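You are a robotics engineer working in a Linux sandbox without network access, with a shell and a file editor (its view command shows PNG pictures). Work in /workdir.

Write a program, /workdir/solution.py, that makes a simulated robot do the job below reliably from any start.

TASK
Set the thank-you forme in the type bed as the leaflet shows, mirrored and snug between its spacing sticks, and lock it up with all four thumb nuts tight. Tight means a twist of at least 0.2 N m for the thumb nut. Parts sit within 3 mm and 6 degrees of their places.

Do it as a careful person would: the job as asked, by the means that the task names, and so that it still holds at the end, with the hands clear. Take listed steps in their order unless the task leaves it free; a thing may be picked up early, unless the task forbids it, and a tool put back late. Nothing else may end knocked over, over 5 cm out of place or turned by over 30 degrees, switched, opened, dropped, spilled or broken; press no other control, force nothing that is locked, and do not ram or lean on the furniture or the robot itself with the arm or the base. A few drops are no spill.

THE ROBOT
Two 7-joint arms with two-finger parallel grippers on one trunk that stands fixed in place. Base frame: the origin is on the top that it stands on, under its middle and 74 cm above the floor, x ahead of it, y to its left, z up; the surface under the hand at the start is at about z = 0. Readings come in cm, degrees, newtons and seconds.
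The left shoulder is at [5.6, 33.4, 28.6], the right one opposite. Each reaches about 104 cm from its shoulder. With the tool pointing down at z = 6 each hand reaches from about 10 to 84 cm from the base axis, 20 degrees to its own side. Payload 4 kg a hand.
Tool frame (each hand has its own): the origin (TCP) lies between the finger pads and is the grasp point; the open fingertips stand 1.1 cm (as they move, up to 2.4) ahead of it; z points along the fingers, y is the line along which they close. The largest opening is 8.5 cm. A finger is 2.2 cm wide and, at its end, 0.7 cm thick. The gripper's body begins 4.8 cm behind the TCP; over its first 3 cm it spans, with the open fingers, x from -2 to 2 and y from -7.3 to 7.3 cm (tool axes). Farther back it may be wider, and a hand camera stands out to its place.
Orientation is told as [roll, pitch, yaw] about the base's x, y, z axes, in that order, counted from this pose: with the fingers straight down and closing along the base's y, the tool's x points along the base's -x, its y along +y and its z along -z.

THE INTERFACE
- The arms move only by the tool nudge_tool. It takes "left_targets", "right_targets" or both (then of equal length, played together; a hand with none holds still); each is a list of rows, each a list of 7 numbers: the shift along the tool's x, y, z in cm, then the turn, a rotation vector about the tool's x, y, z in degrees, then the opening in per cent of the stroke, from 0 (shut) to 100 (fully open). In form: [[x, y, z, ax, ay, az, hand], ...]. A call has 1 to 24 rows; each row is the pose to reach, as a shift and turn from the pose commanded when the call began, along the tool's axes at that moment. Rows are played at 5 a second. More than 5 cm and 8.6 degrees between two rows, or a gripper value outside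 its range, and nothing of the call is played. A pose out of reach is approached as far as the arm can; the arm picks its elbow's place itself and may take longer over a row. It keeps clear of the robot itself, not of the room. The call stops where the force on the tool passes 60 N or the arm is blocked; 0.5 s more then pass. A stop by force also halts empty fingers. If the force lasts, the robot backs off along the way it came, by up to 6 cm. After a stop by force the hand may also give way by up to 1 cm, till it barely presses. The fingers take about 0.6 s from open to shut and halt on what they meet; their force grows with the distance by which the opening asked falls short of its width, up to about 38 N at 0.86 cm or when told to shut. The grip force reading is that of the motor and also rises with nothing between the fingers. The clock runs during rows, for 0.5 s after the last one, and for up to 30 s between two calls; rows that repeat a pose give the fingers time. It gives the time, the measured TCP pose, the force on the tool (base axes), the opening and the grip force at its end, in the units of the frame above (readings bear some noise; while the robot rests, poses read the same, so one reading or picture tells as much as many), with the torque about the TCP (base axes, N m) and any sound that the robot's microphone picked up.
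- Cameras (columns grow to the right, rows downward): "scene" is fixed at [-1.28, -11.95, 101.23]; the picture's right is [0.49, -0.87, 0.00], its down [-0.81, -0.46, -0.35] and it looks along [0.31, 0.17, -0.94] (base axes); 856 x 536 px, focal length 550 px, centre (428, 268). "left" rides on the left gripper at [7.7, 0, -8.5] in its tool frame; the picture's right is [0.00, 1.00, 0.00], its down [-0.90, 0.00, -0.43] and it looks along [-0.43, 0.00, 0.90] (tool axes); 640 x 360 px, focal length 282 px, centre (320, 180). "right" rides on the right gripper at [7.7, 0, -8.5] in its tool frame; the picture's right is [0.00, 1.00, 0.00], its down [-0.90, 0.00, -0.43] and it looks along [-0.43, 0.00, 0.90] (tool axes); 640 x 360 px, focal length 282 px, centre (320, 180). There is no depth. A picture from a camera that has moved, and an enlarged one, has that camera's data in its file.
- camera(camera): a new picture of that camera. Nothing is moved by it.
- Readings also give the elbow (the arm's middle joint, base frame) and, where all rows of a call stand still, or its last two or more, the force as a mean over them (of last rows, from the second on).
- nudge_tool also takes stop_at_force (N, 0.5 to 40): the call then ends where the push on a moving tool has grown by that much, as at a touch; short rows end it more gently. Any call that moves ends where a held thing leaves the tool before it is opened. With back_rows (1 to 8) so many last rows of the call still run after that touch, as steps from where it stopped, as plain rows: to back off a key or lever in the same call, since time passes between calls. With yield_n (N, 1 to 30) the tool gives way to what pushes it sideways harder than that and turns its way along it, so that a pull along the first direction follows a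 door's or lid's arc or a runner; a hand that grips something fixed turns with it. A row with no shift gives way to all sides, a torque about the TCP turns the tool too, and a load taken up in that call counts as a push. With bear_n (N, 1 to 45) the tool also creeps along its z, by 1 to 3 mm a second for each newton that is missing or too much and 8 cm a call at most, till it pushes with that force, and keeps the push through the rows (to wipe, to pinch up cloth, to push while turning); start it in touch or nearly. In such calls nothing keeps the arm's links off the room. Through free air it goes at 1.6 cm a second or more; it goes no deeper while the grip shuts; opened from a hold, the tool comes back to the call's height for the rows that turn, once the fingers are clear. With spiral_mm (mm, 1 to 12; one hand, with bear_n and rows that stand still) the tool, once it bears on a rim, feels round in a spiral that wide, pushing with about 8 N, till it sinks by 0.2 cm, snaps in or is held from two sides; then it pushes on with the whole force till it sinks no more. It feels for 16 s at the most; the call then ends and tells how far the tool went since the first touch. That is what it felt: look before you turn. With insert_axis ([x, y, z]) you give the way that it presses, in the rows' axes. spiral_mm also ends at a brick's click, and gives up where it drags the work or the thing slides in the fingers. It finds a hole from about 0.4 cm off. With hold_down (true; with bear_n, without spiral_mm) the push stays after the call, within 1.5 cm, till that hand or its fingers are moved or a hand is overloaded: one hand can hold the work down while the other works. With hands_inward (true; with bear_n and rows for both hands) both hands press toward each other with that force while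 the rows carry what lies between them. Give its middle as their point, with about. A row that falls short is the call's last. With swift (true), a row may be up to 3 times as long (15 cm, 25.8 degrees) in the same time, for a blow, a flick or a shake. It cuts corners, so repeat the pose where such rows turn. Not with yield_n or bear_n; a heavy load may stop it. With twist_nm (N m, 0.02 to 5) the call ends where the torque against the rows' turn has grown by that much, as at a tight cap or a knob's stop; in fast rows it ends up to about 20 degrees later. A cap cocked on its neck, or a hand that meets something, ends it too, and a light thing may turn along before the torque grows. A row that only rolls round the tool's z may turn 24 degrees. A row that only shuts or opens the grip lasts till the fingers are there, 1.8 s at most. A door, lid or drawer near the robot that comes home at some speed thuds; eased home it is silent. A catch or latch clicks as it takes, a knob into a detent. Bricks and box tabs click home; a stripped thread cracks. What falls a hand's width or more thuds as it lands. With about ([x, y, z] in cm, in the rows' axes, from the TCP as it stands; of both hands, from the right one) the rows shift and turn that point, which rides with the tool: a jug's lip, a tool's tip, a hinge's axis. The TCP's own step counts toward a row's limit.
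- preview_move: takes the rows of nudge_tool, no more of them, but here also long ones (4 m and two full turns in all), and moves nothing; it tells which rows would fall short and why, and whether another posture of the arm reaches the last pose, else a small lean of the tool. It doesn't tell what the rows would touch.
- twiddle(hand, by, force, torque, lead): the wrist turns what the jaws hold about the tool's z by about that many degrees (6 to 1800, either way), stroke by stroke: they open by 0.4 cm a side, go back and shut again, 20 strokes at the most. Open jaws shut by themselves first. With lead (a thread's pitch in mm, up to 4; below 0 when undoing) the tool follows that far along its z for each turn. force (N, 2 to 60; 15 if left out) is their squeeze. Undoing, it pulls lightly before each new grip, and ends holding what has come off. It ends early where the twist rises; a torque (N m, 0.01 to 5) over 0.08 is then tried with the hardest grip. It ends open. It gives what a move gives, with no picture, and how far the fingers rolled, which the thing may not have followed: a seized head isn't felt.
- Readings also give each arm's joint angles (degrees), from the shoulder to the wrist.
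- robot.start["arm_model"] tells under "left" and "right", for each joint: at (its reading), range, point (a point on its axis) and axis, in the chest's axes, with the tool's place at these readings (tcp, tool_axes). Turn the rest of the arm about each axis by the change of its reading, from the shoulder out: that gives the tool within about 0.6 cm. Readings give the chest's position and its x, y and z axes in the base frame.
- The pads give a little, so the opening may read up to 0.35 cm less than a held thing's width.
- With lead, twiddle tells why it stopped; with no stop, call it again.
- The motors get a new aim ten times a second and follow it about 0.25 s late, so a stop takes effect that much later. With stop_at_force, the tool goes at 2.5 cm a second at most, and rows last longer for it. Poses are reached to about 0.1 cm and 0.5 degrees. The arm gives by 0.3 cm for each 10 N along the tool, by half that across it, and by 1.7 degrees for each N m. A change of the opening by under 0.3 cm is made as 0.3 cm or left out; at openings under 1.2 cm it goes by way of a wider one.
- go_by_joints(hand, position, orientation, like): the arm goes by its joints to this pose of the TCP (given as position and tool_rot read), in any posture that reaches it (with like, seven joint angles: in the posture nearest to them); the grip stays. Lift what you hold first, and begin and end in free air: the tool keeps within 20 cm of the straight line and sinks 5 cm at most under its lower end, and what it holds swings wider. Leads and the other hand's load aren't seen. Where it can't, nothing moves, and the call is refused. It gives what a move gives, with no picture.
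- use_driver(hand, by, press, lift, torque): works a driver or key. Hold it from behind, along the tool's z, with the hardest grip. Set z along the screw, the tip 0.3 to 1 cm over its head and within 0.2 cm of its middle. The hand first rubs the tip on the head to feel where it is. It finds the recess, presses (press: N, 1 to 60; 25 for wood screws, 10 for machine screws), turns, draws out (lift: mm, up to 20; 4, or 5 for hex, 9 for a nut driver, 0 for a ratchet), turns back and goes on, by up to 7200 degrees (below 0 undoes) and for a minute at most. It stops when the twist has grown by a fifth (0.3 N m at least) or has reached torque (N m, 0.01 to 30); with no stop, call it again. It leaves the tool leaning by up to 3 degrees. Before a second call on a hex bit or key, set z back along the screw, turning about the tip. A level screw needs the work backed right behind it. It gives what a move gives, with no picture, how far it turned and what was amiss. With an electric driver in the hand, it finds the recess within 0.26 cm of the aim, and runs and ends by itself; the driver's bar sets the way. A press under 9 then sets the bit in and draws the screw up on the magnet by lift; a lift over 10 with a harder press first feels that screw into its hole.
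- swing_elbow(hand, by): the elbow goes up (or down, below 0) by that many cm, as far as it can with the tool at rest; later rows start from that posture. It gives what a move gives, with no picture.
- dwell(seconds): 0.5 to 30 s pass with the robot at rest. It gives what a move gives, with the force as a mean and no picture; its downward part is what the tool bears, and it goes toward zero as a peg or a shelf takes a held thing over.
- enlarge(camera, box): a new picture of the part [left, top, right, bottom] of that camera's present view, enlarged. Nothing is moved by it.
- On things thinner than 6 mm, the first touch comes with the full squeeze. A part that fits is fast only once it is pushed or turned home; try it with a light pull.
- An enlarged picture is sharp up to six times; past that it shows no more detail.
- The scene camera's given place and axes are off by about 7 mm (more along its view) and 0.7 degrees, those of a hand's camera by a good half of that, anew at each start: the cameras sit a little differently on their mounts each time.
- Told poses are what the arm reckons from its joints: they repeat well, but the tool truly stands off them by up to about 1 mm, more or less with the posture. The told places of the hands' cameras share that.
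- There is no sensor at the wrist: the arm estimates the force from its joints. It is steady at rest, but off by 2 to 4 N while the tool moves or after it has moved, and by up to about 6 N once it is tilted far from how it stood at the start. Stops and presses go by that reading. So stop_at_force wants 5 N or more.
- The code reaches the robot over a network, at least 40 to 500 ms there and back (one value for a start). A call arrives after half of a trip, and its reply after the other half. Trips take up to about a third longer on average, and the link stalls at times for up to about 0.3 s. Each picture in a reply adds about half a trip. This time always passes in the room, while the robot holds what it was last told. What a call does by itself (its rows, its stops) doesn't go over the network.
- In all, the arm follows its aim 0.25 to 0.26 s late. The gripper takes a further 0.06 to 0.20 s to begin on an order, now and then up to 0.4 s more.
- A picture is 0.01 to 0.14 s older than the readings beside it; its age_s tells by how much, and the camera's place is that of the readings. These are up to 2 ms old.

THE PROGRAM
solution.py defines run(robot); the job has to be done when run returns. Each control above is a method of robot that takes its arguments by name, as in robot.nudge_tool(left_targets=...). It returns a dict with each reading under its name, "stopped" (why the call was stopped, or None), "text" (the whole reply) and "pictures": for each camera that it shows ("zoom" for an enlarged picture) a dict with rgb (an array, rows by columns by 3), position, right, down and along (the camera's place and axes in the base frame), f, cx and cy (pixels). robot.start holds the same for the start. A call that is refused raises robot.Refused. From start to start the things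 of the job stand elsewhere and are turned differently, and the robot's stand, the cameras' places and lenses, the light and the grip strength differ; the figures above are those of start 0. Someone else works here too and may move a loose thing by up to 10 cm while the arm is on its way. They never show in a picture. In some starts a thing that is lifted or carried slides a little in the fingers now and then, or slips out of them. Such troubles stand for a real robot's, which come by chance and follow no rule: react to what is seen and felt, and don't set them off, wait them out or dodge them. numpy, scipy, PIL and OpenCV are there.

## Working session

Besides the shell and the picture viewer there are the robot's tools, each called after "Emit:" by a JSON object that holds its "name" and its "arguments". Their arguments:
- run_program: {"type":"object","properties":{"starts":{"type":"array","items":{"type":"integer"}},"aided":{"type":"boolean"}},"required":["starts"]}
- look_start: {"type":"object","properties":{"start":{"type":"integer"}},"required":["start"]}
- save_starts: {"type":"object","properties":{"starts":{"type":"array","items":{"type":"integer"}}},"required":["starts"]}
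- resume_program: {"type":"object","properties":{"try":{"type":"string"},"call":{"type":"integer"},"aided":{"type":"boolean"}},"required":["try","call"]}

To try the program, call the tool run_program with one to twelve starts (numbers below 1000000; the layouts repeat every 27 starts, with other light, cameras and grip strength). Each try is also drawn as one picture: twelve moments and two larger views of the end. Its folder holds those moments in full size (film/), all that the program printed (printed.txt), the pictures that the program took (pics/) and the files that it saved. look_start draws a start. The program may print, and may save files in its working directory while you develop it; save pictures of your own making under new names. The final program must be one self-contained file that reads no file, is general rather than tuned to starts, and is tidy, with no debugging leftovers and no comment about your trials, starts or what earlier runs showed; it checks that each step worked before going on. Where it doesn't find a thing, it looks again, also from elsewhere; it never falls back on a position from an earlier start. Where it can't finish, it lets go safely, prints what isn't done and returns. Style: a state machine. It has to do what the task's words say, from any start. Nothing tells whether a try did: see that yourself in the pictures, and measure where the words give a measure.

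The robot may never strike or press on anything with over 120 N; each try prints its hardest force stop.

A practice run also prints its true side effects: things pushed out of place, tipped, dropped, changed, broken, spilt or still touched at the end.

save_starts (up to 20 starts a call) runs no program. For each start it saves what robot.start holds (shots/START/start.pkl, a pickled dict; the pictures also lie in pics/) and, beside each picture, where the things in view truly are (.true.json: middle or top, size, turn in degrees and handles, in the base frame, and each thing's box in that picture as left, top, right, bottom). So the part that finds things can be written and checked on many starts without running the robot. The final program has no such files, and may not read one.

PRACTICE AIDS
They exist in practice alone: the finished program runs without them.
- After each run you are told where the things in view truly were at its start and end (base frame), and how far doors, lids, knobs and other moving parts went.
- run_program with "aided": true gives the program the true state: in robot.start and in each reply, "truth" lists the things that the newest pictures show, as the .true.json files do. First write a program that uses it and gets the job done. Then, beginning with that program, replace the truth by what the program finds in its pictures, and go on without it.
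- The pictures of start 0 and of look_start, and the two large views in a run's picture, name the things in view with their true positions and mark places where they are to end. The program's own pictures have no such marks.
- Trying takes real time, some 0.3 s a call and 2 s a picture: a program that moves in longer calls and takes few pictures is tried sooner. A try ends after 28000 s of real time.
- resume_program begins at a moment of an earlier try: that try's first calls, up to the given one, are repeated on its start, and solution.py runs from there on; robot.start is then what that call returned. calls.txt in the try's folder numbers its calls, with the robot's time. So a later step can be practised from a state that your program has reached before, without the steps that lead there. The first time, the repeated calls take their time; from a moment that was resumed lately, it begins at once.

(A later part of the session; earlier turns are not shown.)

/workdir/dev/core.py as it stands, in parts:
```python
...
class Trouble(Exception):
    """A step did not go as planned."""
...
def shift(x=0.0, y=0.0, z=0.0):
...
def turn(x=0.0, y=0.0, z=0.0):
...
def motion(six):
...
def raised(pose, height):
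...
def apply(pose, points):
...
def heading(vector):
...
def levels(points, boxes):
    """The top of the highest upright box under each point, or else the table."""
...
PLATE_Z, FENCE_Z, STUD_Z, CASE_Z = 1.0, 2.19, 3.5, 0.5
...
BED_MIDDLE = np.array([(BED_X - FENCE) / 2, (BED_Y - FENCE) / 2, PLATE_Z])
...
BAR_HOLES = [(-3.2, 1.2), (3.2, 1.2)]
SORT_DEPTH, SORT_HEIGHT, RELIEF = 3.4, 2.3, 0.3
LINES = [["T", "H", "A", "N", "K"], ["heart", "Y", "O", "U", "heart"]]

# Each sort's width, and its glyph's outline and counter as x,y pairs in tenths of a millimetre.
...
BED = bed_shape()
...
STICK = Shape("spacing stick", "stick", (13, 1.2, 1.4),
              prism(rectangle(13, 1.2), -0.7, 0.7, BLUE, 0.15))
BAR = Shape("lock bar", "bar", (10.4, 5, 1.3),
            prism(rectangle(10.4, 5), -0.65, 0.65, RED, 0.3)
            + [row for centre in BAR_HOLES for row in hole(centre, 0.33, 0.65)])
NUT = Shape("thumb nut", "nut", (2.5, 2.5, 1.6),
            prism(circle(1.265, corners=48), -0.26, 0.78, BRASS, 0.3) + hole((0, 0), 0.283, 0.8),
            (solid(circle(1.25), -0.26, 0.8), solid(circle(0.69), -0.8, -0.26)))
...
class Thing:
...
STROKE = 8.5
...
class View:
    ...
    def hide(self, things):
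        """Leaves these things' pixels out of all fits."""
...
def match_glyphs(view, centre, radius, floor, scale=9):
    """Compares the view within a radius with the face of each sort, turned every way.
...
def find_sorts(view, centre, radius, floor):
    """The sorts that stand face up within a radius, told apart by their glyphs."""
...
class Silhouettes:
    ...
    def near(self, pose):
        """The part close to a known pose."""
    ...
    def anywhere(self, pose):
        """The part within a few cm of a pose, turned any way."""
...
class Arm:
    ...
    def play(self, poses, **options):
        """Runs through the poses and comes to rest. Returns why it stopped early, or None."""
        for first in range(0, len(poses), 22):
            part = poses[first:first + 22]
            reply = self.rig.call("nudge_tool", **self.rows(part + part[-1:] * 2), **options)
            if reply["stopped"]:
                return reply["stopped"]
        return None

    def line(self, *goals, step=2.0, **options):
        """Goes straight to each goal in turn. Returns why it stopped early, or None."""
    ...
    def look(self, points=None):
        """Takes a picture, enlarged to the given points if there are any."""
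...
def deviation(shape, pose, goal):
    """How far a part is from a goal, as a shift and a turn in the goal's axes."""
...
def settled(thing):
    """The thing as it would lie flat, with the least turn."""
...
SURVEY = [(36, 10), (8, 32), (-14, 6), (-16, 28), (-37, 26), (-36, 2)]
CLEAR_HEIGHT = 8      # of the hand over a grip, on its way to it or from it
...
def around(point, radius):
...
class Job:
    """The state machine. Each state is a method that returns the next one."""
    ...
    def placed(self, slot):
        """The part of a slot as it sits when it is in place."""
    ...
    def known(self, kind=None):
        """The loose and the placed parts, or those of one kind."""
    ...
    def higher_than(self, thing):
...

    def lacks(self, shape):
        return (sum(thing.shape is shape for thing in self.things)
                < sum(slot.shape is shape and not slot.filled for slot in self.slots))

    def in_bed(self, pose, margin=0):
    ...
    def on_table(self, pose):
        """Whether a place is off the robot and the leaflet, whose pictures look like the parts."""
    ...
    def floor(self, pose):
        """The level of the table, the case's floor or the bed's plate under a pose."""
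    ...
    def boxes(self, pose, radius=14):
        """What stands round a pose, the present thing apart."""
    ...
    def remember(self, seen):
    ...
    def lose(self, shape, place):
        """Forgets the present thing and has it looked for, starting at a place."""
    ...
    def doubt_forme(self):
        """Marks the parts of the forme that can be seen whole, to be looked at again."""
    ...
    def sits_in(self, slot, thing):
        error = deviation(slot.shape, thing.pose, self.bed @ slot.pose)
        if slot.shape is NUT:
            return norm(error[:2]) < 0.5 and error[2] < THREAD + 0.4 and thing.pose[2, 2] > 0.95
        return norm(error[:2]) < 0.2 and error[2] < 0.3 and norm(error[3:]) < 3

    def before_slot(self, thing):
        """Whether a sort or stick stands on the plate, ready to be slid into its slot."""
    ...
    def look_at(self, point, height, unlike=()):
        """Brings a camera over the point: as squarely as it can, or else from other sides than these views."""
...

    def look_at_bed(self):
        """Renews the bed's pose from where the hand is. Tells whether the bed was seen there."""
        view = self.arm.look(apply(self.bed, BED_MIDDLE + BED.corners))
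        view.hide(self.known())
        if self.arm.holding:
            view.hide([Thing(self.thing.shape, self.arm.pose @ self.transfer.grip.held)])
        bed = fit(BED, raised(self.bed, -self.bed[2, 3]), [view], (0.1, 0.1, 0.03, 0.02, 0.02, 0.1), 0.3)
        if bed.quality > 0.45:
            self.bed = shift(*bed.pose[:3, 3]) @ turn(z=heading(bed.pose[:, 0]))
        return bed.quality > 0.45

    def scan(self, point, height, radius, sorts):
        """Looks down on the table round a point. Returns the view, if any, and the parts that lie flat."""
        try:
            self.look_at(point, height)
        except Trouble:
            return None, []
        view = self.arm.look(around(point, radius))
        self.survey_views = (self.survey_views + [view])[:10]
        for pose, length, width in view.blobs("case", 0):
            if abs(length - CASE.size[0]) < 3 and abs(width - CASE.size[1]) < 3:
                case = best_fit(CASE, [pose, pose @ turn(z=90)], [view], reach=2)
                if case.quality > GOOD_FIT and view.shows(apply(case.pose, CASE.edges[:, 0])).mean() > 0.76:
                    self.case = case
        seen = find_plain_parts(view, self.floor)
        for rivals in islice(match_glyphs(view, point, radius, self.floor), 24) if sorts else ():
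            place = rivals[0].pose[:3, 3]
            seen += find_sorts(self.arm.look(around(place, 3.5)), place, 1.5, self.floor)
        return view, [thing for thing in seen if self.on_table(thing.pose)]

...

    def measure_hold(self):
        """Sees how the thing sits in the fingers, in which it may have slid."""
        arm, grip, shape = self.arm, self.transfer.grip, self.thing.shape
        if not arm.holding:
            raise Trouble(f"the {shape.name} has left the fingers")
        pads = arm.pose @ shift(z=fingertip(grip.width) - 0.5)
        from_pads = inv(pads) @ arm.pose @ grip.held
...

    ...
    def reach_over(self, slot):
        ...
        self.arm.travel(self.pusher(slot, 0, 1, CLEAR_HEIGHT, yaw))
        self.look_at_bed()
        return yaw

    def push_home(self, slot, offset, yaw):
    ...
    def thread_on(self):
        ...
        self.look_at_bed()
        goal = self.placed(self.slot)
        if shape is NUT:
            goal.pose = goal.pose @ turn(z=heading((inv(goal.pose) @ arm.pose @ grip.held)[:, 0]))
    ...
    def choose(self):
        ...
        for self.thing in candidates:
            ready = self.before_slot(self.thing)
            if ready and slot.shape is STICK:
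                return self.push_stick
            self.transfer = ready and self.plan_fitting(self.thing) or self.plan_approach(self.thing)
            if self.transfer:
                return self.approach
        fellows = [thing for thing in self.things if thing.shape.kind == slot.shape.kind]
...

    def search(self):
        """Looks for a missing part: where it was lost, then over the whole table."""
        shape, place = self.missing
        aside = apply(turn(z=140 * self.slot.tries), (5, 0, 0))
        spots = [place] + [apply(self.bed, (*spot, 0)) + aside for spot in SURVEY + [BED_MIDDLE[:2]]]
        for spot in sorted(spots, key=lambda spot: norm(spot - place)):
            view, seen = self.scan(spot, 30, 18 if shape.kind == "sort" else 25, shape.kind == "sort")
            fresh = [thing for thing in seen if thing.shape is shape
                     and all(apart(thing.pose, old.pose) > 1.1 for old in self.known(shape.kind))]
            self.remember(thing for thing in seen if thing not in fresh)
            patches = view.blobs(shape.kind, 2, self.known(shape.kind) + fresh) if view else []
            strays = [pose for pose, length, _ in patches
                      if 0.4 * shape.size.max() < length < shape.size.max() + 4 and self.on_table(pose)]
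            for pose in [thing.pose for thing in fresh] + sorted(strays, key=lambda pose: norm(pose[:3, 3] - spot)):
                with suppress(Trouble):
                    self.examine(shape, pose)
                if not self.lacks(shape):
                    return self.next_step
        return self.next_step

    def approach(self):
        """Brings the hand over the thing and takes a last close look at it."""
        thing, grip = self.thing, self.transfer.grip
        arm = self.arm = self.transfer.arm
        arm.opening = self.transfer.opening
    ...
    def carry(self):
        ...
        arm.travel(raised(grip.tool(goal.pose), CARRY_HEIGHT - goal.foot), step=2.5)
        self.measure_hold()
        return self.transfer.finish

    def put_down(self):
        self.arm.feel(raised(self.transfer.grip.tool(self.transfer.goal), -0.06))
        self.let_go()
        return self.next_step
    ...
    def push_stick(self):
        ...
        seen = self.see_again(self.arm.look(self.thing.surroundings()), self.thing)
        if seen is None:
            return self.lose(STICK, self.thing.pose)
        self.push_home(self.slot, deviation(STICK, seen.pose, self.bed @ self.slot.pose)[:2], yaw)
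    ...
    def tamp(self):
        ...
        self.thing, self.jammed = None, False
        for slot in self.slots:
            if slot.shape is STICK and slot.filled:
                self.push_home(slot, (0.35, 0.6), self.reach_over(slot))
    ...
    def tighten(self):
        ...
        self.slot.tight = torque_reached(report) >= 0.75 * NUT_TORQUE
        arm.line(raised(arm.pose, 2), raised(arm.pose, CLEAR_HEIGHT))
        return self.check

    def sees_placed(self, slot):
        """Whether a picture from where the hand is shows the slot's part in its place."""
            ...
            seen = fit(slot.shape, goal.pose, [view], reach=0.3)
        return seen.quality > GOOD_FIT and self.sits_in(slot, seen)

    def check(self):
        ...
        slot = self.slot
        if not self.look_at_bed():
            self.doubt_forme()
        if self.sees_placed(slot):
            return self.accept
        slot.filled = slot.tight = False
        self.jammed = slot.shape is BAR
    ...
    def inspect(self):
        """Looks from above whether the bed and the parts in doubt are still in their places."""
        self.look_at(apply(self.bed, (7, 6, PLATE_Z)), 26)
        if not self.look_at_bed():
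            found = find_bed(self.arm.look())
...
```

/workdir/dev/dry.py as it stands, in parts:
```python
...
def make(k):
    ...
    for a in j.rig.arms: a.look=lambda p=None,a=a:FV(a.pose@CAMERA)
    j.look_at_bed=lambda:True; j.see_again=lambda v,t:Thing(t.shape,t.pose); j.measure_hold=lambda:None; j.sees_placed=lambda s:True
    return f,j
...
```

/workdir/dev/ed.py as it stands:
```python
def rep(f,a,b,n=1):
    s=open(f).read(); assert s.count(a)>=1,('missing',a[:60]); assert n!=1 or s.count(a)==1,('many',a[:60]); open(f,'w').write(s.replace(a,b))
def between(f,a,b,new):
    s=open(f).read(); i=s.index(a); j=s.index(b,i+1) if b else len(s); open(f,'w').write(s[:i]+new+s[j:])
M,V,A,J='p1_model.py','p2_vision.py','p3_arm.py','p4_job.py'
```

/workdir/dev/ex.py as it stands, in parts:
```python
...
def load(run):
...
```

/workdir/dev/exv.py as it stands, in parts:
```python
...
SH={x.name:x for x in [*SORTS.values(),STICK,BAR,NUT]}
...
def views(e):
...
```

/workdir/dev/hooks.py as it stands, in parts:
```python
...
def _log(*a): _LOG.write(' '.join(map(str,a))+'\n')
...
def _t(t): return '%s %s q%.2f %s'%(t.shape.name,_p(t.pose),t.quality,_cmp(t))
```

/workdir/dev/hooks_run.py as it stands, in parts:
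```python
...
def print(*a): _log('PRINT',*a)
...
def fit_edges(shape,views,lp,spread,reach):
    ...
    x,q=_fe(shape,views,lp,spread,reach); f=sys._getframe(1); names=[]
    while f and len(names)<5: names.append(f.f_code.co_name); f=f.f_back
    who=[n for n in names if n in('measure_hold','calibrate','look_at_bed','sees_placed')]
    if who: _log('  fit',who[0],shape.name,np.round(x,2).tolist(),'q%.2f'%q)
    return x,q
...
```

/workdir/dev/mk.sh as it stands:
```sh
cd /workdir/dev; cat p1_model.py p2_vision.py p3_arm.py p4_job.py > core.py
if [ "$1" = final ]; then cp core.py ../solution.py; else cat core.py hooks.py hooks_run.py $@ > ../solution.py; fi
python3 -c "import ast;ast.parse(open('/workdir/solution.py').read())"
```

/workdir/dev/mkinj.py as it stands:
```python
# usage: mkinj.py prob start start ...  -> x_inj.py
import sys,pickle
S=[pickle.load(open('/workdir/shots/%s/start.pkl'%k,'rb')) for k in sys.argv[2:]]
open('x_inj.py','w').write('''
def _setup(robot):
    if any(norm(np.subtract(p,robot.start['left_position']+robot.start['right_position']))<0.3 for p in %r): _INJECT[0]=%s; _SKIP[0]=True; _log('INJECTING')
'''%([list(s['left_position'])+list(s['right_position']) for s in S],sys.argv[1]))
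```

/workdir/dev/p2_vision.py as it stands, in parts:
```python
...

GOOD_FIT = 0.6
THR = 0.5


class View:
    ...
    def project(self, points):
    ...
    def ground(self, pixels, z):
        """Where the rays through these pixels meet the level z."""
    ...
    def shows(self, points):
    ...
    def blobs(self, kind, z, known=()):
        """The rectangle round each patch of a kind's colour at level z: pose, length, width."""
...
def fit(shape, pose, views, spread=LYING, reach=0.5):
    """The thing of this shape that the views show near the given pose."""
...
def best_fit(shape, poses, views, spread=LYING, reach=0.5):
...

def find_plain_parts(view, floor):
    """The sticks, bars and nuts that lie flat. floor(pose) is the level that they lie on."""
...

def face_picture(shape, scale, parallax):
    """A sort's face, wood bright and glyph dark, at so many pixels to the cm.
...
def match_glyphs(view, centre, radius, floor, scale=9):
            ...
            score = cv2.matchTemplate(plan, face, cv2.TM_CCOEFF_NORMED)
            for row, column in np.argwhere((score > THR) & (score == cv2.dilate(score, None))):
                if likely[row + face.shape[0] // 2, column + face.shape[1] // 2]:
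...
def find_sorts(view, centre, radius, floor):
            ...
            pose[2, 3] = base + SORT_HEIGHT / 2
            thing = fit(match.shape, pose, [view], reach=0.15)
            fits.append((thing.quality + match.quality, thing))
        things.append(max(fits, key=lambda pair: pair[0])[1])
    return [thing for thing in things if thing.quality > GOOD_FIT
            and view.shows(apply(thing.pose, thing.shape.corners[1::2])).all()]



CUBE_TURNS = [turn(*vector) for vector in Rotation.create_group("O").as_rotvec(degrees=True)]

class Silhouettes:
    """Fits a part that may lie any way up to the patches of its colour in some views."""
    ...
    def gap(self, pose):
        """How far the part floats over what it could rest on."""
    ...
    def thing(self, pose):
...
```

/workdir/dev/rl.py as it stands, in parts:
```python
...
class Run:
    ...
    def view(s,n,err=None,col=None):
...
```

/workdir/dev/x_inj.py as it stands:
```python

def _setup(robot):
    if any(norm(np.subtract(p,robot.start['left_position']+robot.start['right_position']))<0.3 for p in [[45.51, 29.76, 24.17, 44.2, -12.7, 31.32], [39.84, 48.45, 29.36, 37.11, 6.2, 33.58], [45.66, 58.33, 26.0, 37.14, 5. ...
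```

```bash
cd /workdir/dev && python3 - <<'E'
from ed import *
rep(V,'GOOD_FIT = 0.6\nTHR = 0.5\n','GOOD_FIT, FAIR_FIT = 0.6, 0.5\n')
rep(V,'score > THR','score > 0.65')
between(V,'def find_plain_parts','def face_picture','''def lookalikes(shape, pose):
    """The pose, and the one that only a close fit tells from it: a stick on its side, a bar turned round."""
    return [pose] + [pose @ way for kind, way in (("stick", turn(x=90)), ("bar", turn(z=180))) if kind == shape.kind]


def find_plain_parts(view, floor):
    """The sticks, bars and nuts that lie flat. floor(pose) is the level that they lie on."""
    things = []
    for shape in (STICK, BAR, NUT):
        for pose, length, width in view.blobs(shape.kind, shape.size[2] / 2):
            if -1 < length - shape.size[0] < 2.2 and -0.6 < width - shape.size[1] < 2:
                pose[:3, 3] = view.ground(view.project(pose[:3, 3]), floor(pose) + pose[2, 3])
                things.append(best_fit(shape, lookalikes(shape, pose) if shape is BAR else [pose], [view]))
    return [thing for thing in things if thing.quality > GOOD_FIT]


''')
between(V,'            thing = fit(match.shape, pose, [view], reach=0.15)','CUBE_TURNS =','''            thing = fit(match.shape, pose, [view], reach=0.15)
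            fits.append(Thing(thing.shape, thing.pose, thing.quality * match.quality))
        things.append(max(fits, key=lambda thing: thing.quality))
    return [thing for thing in things if thing.quality > FAIR_FIT
            and view.shows(apply(thing.pose, thing.shape.corners[1::2])).all()]


''')
s=open(V).read()
s=s.rstrip('\n')+'''

    def sharpened(self, pose):
        """A stick, bar or nut fitted to the edges near a rough pose: level, unless it fits better aslant."""
        shape = self.shape
        rim = shift(z=NUT_RIM if shape is NUT else 0)
        level = shift(*(pose @ rim)[:3, 3]) @ turn(z=heading(pose[:, 0])) @ inv(rim)
        flat = best_fit(shape, lookalikes(shape, level), self.views, (1, 1, 0.3, 0.02, 0.02, 10), 0.7)
        aslant = best_fit(shape, lookalikes(shape, pose), self.views, (0.3, 0.3, 0.5, 10, 10, 10), 0.4)
        if shape is NUT and self.gap(flat.pose) < -NUT_RIM:
            flat.pose = flat.pose @ rim @ turn(x=180) @ inv(rim)
        return flat if flat.quality > aslant.quality - 0.08 else aslant


'''
open(V,'w').write(s)
rep(M,'SORT_DEPTH, SORT_HEIGHT, RELIEF = 3.4, 2.3, 0.3\n','SORT_DEPTH, SORT_HEIGHT, RELIEF = 3.4, 2.3, 0.3\nNUT_RIM = 0.27        # the middle of a nut\'s knurled rim, over the middle of the nut\n')
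E
sh mk.sh; cat > t6.py <<'E'
from exv import *
import pickle
E=pickle.load(open('sil13.pkl','rb'))
tl=lambda p:np.degrees(np.arccos(np.clip(p[2,2],-1,1)))
for i,e in enumerate(E):
    V=views(e); sh=SH[e['shape']]; r=e['new']; u=e['u']
    S=Silhouettes(sh,V,[],e['supports']); t=S.sharpened(r)
    print(i,e['start'],sh.kind,'s%2d q%2d z%.2f t%d gap%.2f'%(100*e['nq'],100*t.quality,t.pose[2,3],tl(t.pose),S.gap(t.pose)),'T z%.1f t%d d%.1f'%(u['centre'][2],u['tilt'],norm(t.pose[:2,3]-u['centre'][:2])) if u else '',end=' | ' if i%2==0 else '\n')
E
python3 t6.py
```

```text
0 0 bar s95 q94 z1.71 t150 gap-0.12 T z1.8 t30 d0.0 | 1 6 bar s98 q89 z3.94 t0 gap0.01 T z4.0 t0 d0.0
2 7 bar s94 q97 z0.61 t0 gap-0.04 T z0.7 t0 d0.1 | 3 7 bar s93 q84 z0.64 t0 gap-0.01 T z0.7 t0 d0.2
4 7 bar s98 q90 z2.02 t164 gap-0.01 T z2.0 t16 d0.1 | 5 7 bar s90 q90 z0.65 t0 gap-0.00 T z0.7 t0 d0.1
6 8 bar s93 q87 z0.65 t0 gap0.00 T z0.7 t0 d0.0 | 7 8 bar s97 q95 z2.46 t158 gap-0.02 T z2.5 t21 d0.0
8 11 bar s77 q67 z1.64 t0 gap-0.06 T z1.7 t0 d0.1 | 9 11 bar s81 q73 z1.64 t0 gap-0.06 T z1.7 t0 d0.0
10 1 stick s71 q95 z0.65 t0 gap-0.05 T z0.7 t0 d0.0 | 11 1 stick s71 q96 z0.60 t0 gap-0.10 T z0.7 t0 d0.0
12 2 stick s79 q90 z2.04 t13 gap-0.13 T z2.2 t14 d0.0 | 13 2 stick s80 q88 z2.05 t166 gap-0.12 T z2.2 t14 d0.0
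14 2 stick s-3 q63 z1.51 t0 gap-1.62 T z1.7 t0 d0.1 | 15 3 stick s75 q93 z0.71 t0 gap0.01 T z0.7 t0 d0.1
16 3 stick s89 q91 z0.82 t0 gap0.12 T z0.7 t0 d0.1 | 17 3 stick s-9 q56 z1.56 t0 gap-1.52 T z1.7 t0 d0.1
18 5 stick s72 q95 z0.63 t0 gap-0.07 T z0.7 t0 d0.0 | 19 5 stick s73 q93 z0.69 t0 gap-0.01 T z0.7 t0 d0.0
20 6 stick s94 q84 z2.44 t173 gap0.07 T z2.4 t6 d0.1 | 21 9 stick s87 q92 z2.24 t14 gap-0.10 T z2.3 t15 d0.1
22 9 stick s66 q74 z0.67 t0 gap-0.03 T z0.7 t0 d0.0 | 23 9 stick s65 q73 z0.65 t0 gap-0.05 T z0.7 t0 d0.0
24 10 stick s78 q95 z0.54 t90 gap-0.06 T z0.6 t90 d0.1 | 25 10 stick s84 q96 z0.56 t89 gap-0.04 T z0.6 t90 d0.1
26 10 stick s68 q95 z0.67 t0 gap-0.03 T z0.7 t0 d0.1 | 27 10 stick s68 q95 z0.66 t0 gap-0.04 T z0.7 t0 d0.1
28 10 stick s84 q97 z0.55 t90 gap-0.05 T z0.6 t90 d0.1 | 29 10 stick s85 q97 z0.55 t89 gap-0.05 T z0.6 t90 d0.1
30 5 nut s94 q93 z3.67 t0 gap0.56 T z3.7 t0 d0.0 | 31 5 nut s93 q94 z3.65 t0 gap0.54 T z3.7 t0 d0.0
32 5 nut s88 q63 z1.36 t85 gap0.09 T z1.3 t90 d0.1 | 33 8 nut s86 q76 z1.24 t90 gap-0.03 T z1.3 t90 d0.1
34 8 nut s85 q75 z1.23 t90 gap-0.03 T z1.3 t90 d0.1 | 35 7 bar s94 q85 z0.68 t0 gap0.03 
36 11 bar s 0 q16 z5.70 t0 gap5.05  | 37 11 bar s-56 q12 z3.04 t0 gap2.39 
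38 11 bar s-56 q 9 z5.13 t0 gap4.48  | 39 11 bar s 0 q 0 z6.66 t0 gap6.01 
40 1 stick s67 q70 z0.75 t0 gap0.05  | 41 1 stick s71 q94 z0.63 t0 gap-0.07 
42 3 stick s66 q91 z0.83 t0 gap0.13  | 43 9 stick s71 q78 z0.59 t0 gap-0.11 
44 10 stick s80 q93 z0.65 t0 gap-0.05  | 45 10 stick s74 q96 z0.66 t0 gap-0.04 
46 0 nut s92 q92 z0.80 t0 gap0.00  | 47 4 nut s93 q82 z0.75 t178 gap-0.08 
48 4 nut s92 q81 z0.85 t175 gap-0.05  | 49 6 nut s95 q80 z3.70 t0 gap0.61 
50 6 nut s91 q87 z4.25 t179 gap-0.45  | 51 6 nut s94 q87 z0.74 t0 gap-0.06 
52 8 nut s95 q90 z3.60 t179 gap-1.12  | 53 8 nut s79 q93 z3.71 t179 gap-1.01 
54 8 nut s95 q86 z3.56 t179 gap-1.16  | 55 8 nut s97 q93 z3.04 t0 gap-0.08 
56 8 nut s54 q96 z3.64 t179 gap-1.08  | 57 8 nut s67 q91 z3.61 t179 gap-1.11 
58 11 nut s83 q79 z3.10 t0 gap-0.00  | 59 11 nut s87 q85 z3.04 t0 gap-0.07 
60 11 nut s93 q86 z0.79 t0 gap-0.01  | 
```

```bash
cd /workdir/dev && python3 - <<'E'
from ed import *
between(J,'    def look_at_bed(self):','    def scan(','''    def look_at_bed(self, radius=0):
        """Renews the bed's pose from where the hand is, searching within a radius. Tells whether it was seen."""
        view = self.arm.look(apply(self.bed, BED_MIDDLE + BED.corners * (1 + radius / 10)))
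        level = raised(self.bed, -self.bed[2, 3])
        view.hide(self.known())
        if self.arm.holding:
            view.hide([Thing(self.thing.shape, self.arm.pose @ self.transfer.grip.held)])
        bed = fit(BED, level, [view], (0.1, 0.1, 0.03, 0.02, 0.02, 0.1), 0.3)
        if bed.quality < 0.7:
            nearby = [level @ shift(*step) for step in product(range(-radius, radius + 1, 3), repeat=2)]
            pushed = best_fit(BED, nearby, [view], (1, 1, 0.03, 0.02, 0.02, 3), 2)
            bed = pushed if pushed.quality > max(0.7, bed.quality + 0.15) else bed
        if bed.quality > GOOD_FIT:
            self.bed = shift(*bed.pose[:3, 3]) @ turn(z=heading(bed.pose[:, 0]))
        return bed.quality > GOOD_FIT

    def overlook_bed(self):
        """Looks down on the whole bed, which may have been pushed out of its place."""
        self.look_at(apply(self.bed, (7, 6, PLATE_Z)), 26)
        self.look_at_bed(9)

''')
between(J,'''        for rivals in islice(match_glyphs(view, point''','    def measure_hold','''        for rivals in islice(match_glyphs(view, point, radius, self.floor), 18) if sorts else ():
            place = rivals[0].pose[:3, 3]
            if self.on_table(rivals[0].pose):
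                seen += find_sorts(self.arm.look(around(place, 3.5)), place, 1.5, self.floor)
        return view, sorted((thing for thing in seen if self.on_table(thing.pose)), key=lambda thing: thing.quality)

    def silhouettes(self, shape, pose, views):
        supports = [(place, size) for place, size in self.boxes(pose, shape.size.max() / 2 + 2)
                    if max(size[:2]) > 0.6 or shape is not BAR]
        return Silhouettes(shape, views, self.known(shape.kind), supports)

    def examine(self, shape, pose):
        """Looks at a place from three sides. Returns the new part there, whichever way up it lies, or None."""
        point, views = np.array([*pose[:2, 3], 2]), []
        for _ in range(3):
            self.look_at(point, 20, views)
            views.append(self.arm.look(around(point, shape.size.max() / 2 + 3)))
        silhouettes = self.silhouettes(shape, pose, views)
        thing = silhouettes.anywhere(pose)
        if thing.quality < FAIR_FIT or not self.is_new(thing):
            return None
        if shape.kind != "sort":
            thing = silhouettes.sharpened(thing.pose)
            if shape is not NUT and thing.pose[2, 2] < 0:
                thing.pose = thing.pose @ turn(y=180)
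        elif thing.pose[2, 2] > 0.99:
            flat = settled(thing)
            support = levels(apply(flat.pose, 0.85 * shape.body), silhouettes.supports).max()
            flat.pose = raised(flat.pose, support - flat.foot)
            return next(filter(None, (self.see_again(view, flat) for view in views)), None)
        return thing if thing.quality > FAIR_FIT else None

    def see_again(self, view, thing):
        """The thing as the view shows it near its known pose, or None."""
        shape = thing.shape
        if shape.kind == "sort" and not thing.upright:
            seen = self.silhouettes(shape, thing.pose, [view]).near(thing.pose)
            return seen if seen.quality > FAIR_FIT else None
        view.hide(self.higher_than(thing))
        if shape.kind == "sort":
            sorts = find_sorts(view, thing.pose[:3, 3], 1.2, lambda _: thing.foot)
            seen = next((sort for sort in sorts if sort.shape is shape), None)
        else:
            seen = best_fit(shape, lookalikes(shape, thing.pose), [view])
        if seen is None or seen.quality < FAIR_FIT:
            return None
        if shape.name != "H" or self.in_bed(seen.pose):
            seen.pose = thing.pose @ motion(deviation(shape, seen.pose, thing.pose))
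        return seen

''')
rep(J,'    def lacks(self, shape):','''    def is_new(self, thing):
        return all(norm(thing.pose[:3, 3] - old.pose[:3, 3]) > 1.1 for old in self.known(thing.shape.kind))

    def lacks(self, shape):''')
between(J,'    def search(self):','    def approach(','''    def search(self):
        """Looks for a missing part: where it was lost, then over the whole table."""
        shape, place = self.missing
        if self.in_bed(shift(*place), 3):
            self.overlook_bed()
        aside = apply(turn(z=140 * self.slot.tries), (5, 0, 0))
        spots = [place] + [apply(self.bed, (*spot, 0)) + aside for spot in SURVEY + [BED_MIDDLE[:2]]]
        for spot in sorted(spots, key=lambda spot: norm(spot - place)):
            view, seen = self.scan(spot, 30, 18 if shape.kind == "sort" else 25, shape.kind == "sort")
            fresh = [thing for thing in seen if self.is_new(thing)]
            self.remember(thing for thing in fresh if thing.shape is not shape)
            fresh = [thing for thing in fresh[::-1] if thing.shape is shape]
            patches = view.blobs(shape.kind, 2, self.known(shape.kind) + fresh) if view else []
            strays = [pose for pose, length, _ in patches
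                      if 0.4 * shape.size.max() < length < shape.size.max() + 4 and self.on_table(pose)]
            for pose in [thing.pose for thing in fresh] + sorted(strays, key=lambda pose: norm(pose[:3, 3] - spot)):
                with suppress(Trouble):
                    self.remember(filter(None, [self.examine(shape, pose)]))
                if not self.lacks(shape):
                    return self.next_step
        self.slot.tries += 3
        return self.next_step

''')
rep(J,'''            ready = self.before_slot(self.thing)
            if ready and slot.shape is STICK:
                return self.push_stick
''','''            ready = self.before_slot(self.thing)
            if ready:
                self.thing.pose = goal @ motion(deviation(slot.shape, self.thing.pose, goal))
            if ready and slot.shape is STICK:
                return self.push_stick
''')
rep(J,'''        return norm(error[:2]) < 0.2 and''','''        return norm(error[:2]) < (0.3 if slot.shape is BAR else 0.2) and''')
rep(J,'''        self.measure_hold()
        return self.transfer.finish''','''        self.measure_hold()
        if self.in_bed(goal.pose):
            place = inv(self.bed) @ goal.pose
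            self.look_at_bed()
            self.transfer.goal = self.bed @ place
        return self.transfer.finish''')
rep(J,'''        self.look_at_bed()
        goal = self.placed(self.slot)
''','''        goal = self.placed(self.slot)
''')
rep(J,'''        if seen is None:
            return self.lose(STICK, self.thing.pose)''','''        if seen is None or not self.before_slot(seen):
            return self.lose(STICK, self.thing.pose)''')
rep(J,'''        arm.line(raised(arm.pose, 2), raised(arm.pose, CLEAR_HEIGHT))
        return self.check''','''        arm.line(raised(arm.pose, 2.5))
        arm.opening = STROKE
        arm.line(raised(arm.pose, CLEAR_HEIGHT - 2.5))
        return self.check''')
rep(J,'return seen.quality > GOOD_FIT and self.sits_in(slot, seen)','return seen.quality > FAIR_FIT and self.sits_in(slot, seen)')
rep(J,'''        if not self.look_at_bed():
            self.doubt_forme()
        if self.sees_placed(slot):
            return self.accept
''','''        if self.look_at_bed() and self.sees_placed(slot):
            return self.accept
        self.overlook_bed()
        if self.sees_placed(slot):
            return self.accept
''')
between(J,'''        self.look_at(apply(self.bed, (7, 6, PLATE_Z)), 26)
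        if not self.look_at_bed():''','        for slot in self.slots:\n            doubted','        self.overlook_bed()\n')
rep(A,'''            if reply["stopped"]:
                return''','''            if "left the tool" in (reply["stopped"] or ""):
                raise Trouble("the part has slipped out of the fingers")
            if reply["stopped"]:
                return''')
E
sh mk.sh; cat > t12.py <<'E'
from exv import *
import core,sys,time,re
for st in map(int,sys.argv[1:]):
    R=Run(13,st); log=open(R.dir+'/log.txt').read(); out=[]
    for m in re.finditer(r'#(\d+) look[^\n]*\n seen spacing stick \((\S+) (\S+) (\S+) y(\S+)',log):
        n=int(m[1]); p=shift(*[float(m[k]) for k in(2,3,4)])@turn(z=float(m[5])); z=R.view(n)
        u=min(R.m[n]['truth'],key=lambda u:norm(u['centre']-p[:3,3]))
        out.append('%d/%d%s'%(*[100*fit(STICK,q,[z]).quality for q in lookalikes(STICK,p)],'R' if u['tilt']==90 else ''))
    print(st,*out,flush=True)
for e in load(13):
    if e['how']=='near' and SH[e['shape']].kind!='sort' and str(e['start']) in sys.argv: print(e['start'],e['shape'][-3:],'%.2f'%e['q'],'%.2f'%fit(SH[e['shape']],e['pose'],views(e)).quality,e['u'] and e['u']['tilt'],end='; ')
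E
export OMP_NUM_THREADS=1; (python3 t12.py 0 1 2 3 4 5 >/tmp/a.txt & python3 t12.py 6 7 8 9 10 11 > /tmp/b.txt; wait); cat /tmp/a.txt /tmp/b.txt
```

```text
0 94/51 94/39 89/36 70/54 93/54 66/54
1 96/39 87/36 97/38 90/37
2 86/49 97/53 98/38 96/51 97/45
3 98/37 86/31 98/50 86/37 96/54
4 94/35 95/42 91/38 63/51 89/38 64/38
5 80/44 96/53 89/36 90/49 89/36 95/51 87/41
0 bar 0.94 0.65 30; 0 nut 0.84 0.36 None; 0 nut 0.83 0.45 None; 0 nut 0.88 0.47 None; 0 nut 0.70 0.74 None; 0 nut 0.84 0.36 None; 0 nut 0.89 0.49 None; 0 nut 0.88 0.44 None; 0 nut 0.75 0.80 None; 0 nut 0.75 0.81 None; 0 nut 0.75 0.59 None; 0 nut -0.48 0.50 None; 4 nut 0.42 0.82 None; 4 nut 0.41 0.81 None; 4 nut 0.77 0.81 None; 4 nut -0.15 0.92 None; 4 nut 0.30 0.90 None; 4 nut 0.67 0.93 None; 4 nut 0.70 0.85 None; 5 nut 0.71 0.54 0; 5 nut -0.25 0.42 0; 5 nut 0.73 0.56 0; 5 nut 0.91 0.21 0; 5 nut 0.81 0.84 90; 6 86/39 96/39 93/53 91/37 98/53 95/37
7 94/50 82/31 99/36 79/36 99/32 83/37
8 79/53 79/40 82/52 79/34 91/53 67/50
9 99/53 80/32 97/32 75/36 97/34
10 94/44 95/52 95/37
11 97/34 86/38 97/50 84/37 98/50 83/36
6 ick 0.82 0.75 6; 6 nut 0.78 0.78 None; 6 nut 0.83 0.70 None; 6 nut 0.84 0.74 None; 6 nut 0.80 0.79 None; 6 nut 0.30 0.32 None; 6 nut -0.11 0.90 None; 6 nut 0.82 0.77 None; 6 nut 0.87 0.38 None; 6 nut 0.85 0.39 None; 6 nut 0.85 0.39 None; 6 nut 0.85 0.46 None; 6 nut 0.84 0.35 None; 6 nut 0.85 0.41 None; 6 nut 0.84 0.44 None; 6 nut 0.85 0.40 None; 7 bar 0.97 0.69 16; 8 bar 0.96 0.58 21; 8 nut 0.81 0.93 90; 8 nut 0.82 0.98 90; 8 nut 0.82 0.99 90; 9 ick 0.87 0.91 15; 10 ick 0.91 0.84 90; 11 nut 0.63 0.73 None; 11 nut 0.62 0.89 None; 
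```

```bash
cd /workdir/dev && python3 - <<'E'
from ed import *
between(J,'            fresh = [thing for thing in seen if self.is_new(thing)]','            patches = ','''            fresh = [thing for thing in seen[::-1] if thing.shape is shape and self.is_new(thing)]
            self.remember(thing for thing in seen if thing not in fresh and (thing.shape.glyph or self.is_new(thing)))
''')
rep(J,'''                with suppress(Trouble):
                    self.remember(filter(None, [self.examine(shape, pose)]))
                if not self.lacks(shape):
                    return self.next_step
''','''                if self.lacks(shape):
                    with suppress(Trouble):
                        self.remember(filter(None, [self.examine(shape, pose)]))
            if not self.lacks(shape):
                return self.next_step
''')
rep('dry.py','j.look_at_bed=lambda:True','j.look_at_bed=lambda r=0:True')
s=open('hooks.py').read()
s=s.replace("    if who: _log(","    if who and not (who[0]=='look_at_bed' and 'best_fit' in names and q<0.6): _log(").replace("len(names)<5","len(names)<7")
s+='''_ex=Job.examine
def _ex2(self,shape,pose):
    r=_ex(self,shape,pose); _log(' examined',r and (_t(r),r.pose[2,:3].round(2))); return r
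Job.examine=_ex2
'''
open('hooks.py','w').write(s)
E
sh mk.sh; export OMP_NUM_THREADS=1; python3 dry.py 3 & python3 dry.py 8; wait; python3 mkinj.py 0.4 1 2 7 10; sh mk.sh x_inj.py; mkdir -p old14; cp p?_*.py old14/
```

```text
8 [6, 6] rows 3476 minc 0.6@2717 up 0.16@8 t20 park [16.0, -60.0] art:r5 bar:l30>30 DRAG[  9. -15.] bar:l15>15 nut:l5>5
3 [6, 6] rows 3188 minc 0.7@2069 up 0.21@257 t23 park [35.0, -28.0] ick:r5 bar:l25>25 nut:l30>30 nut:l10>10 nut:l15>15
```

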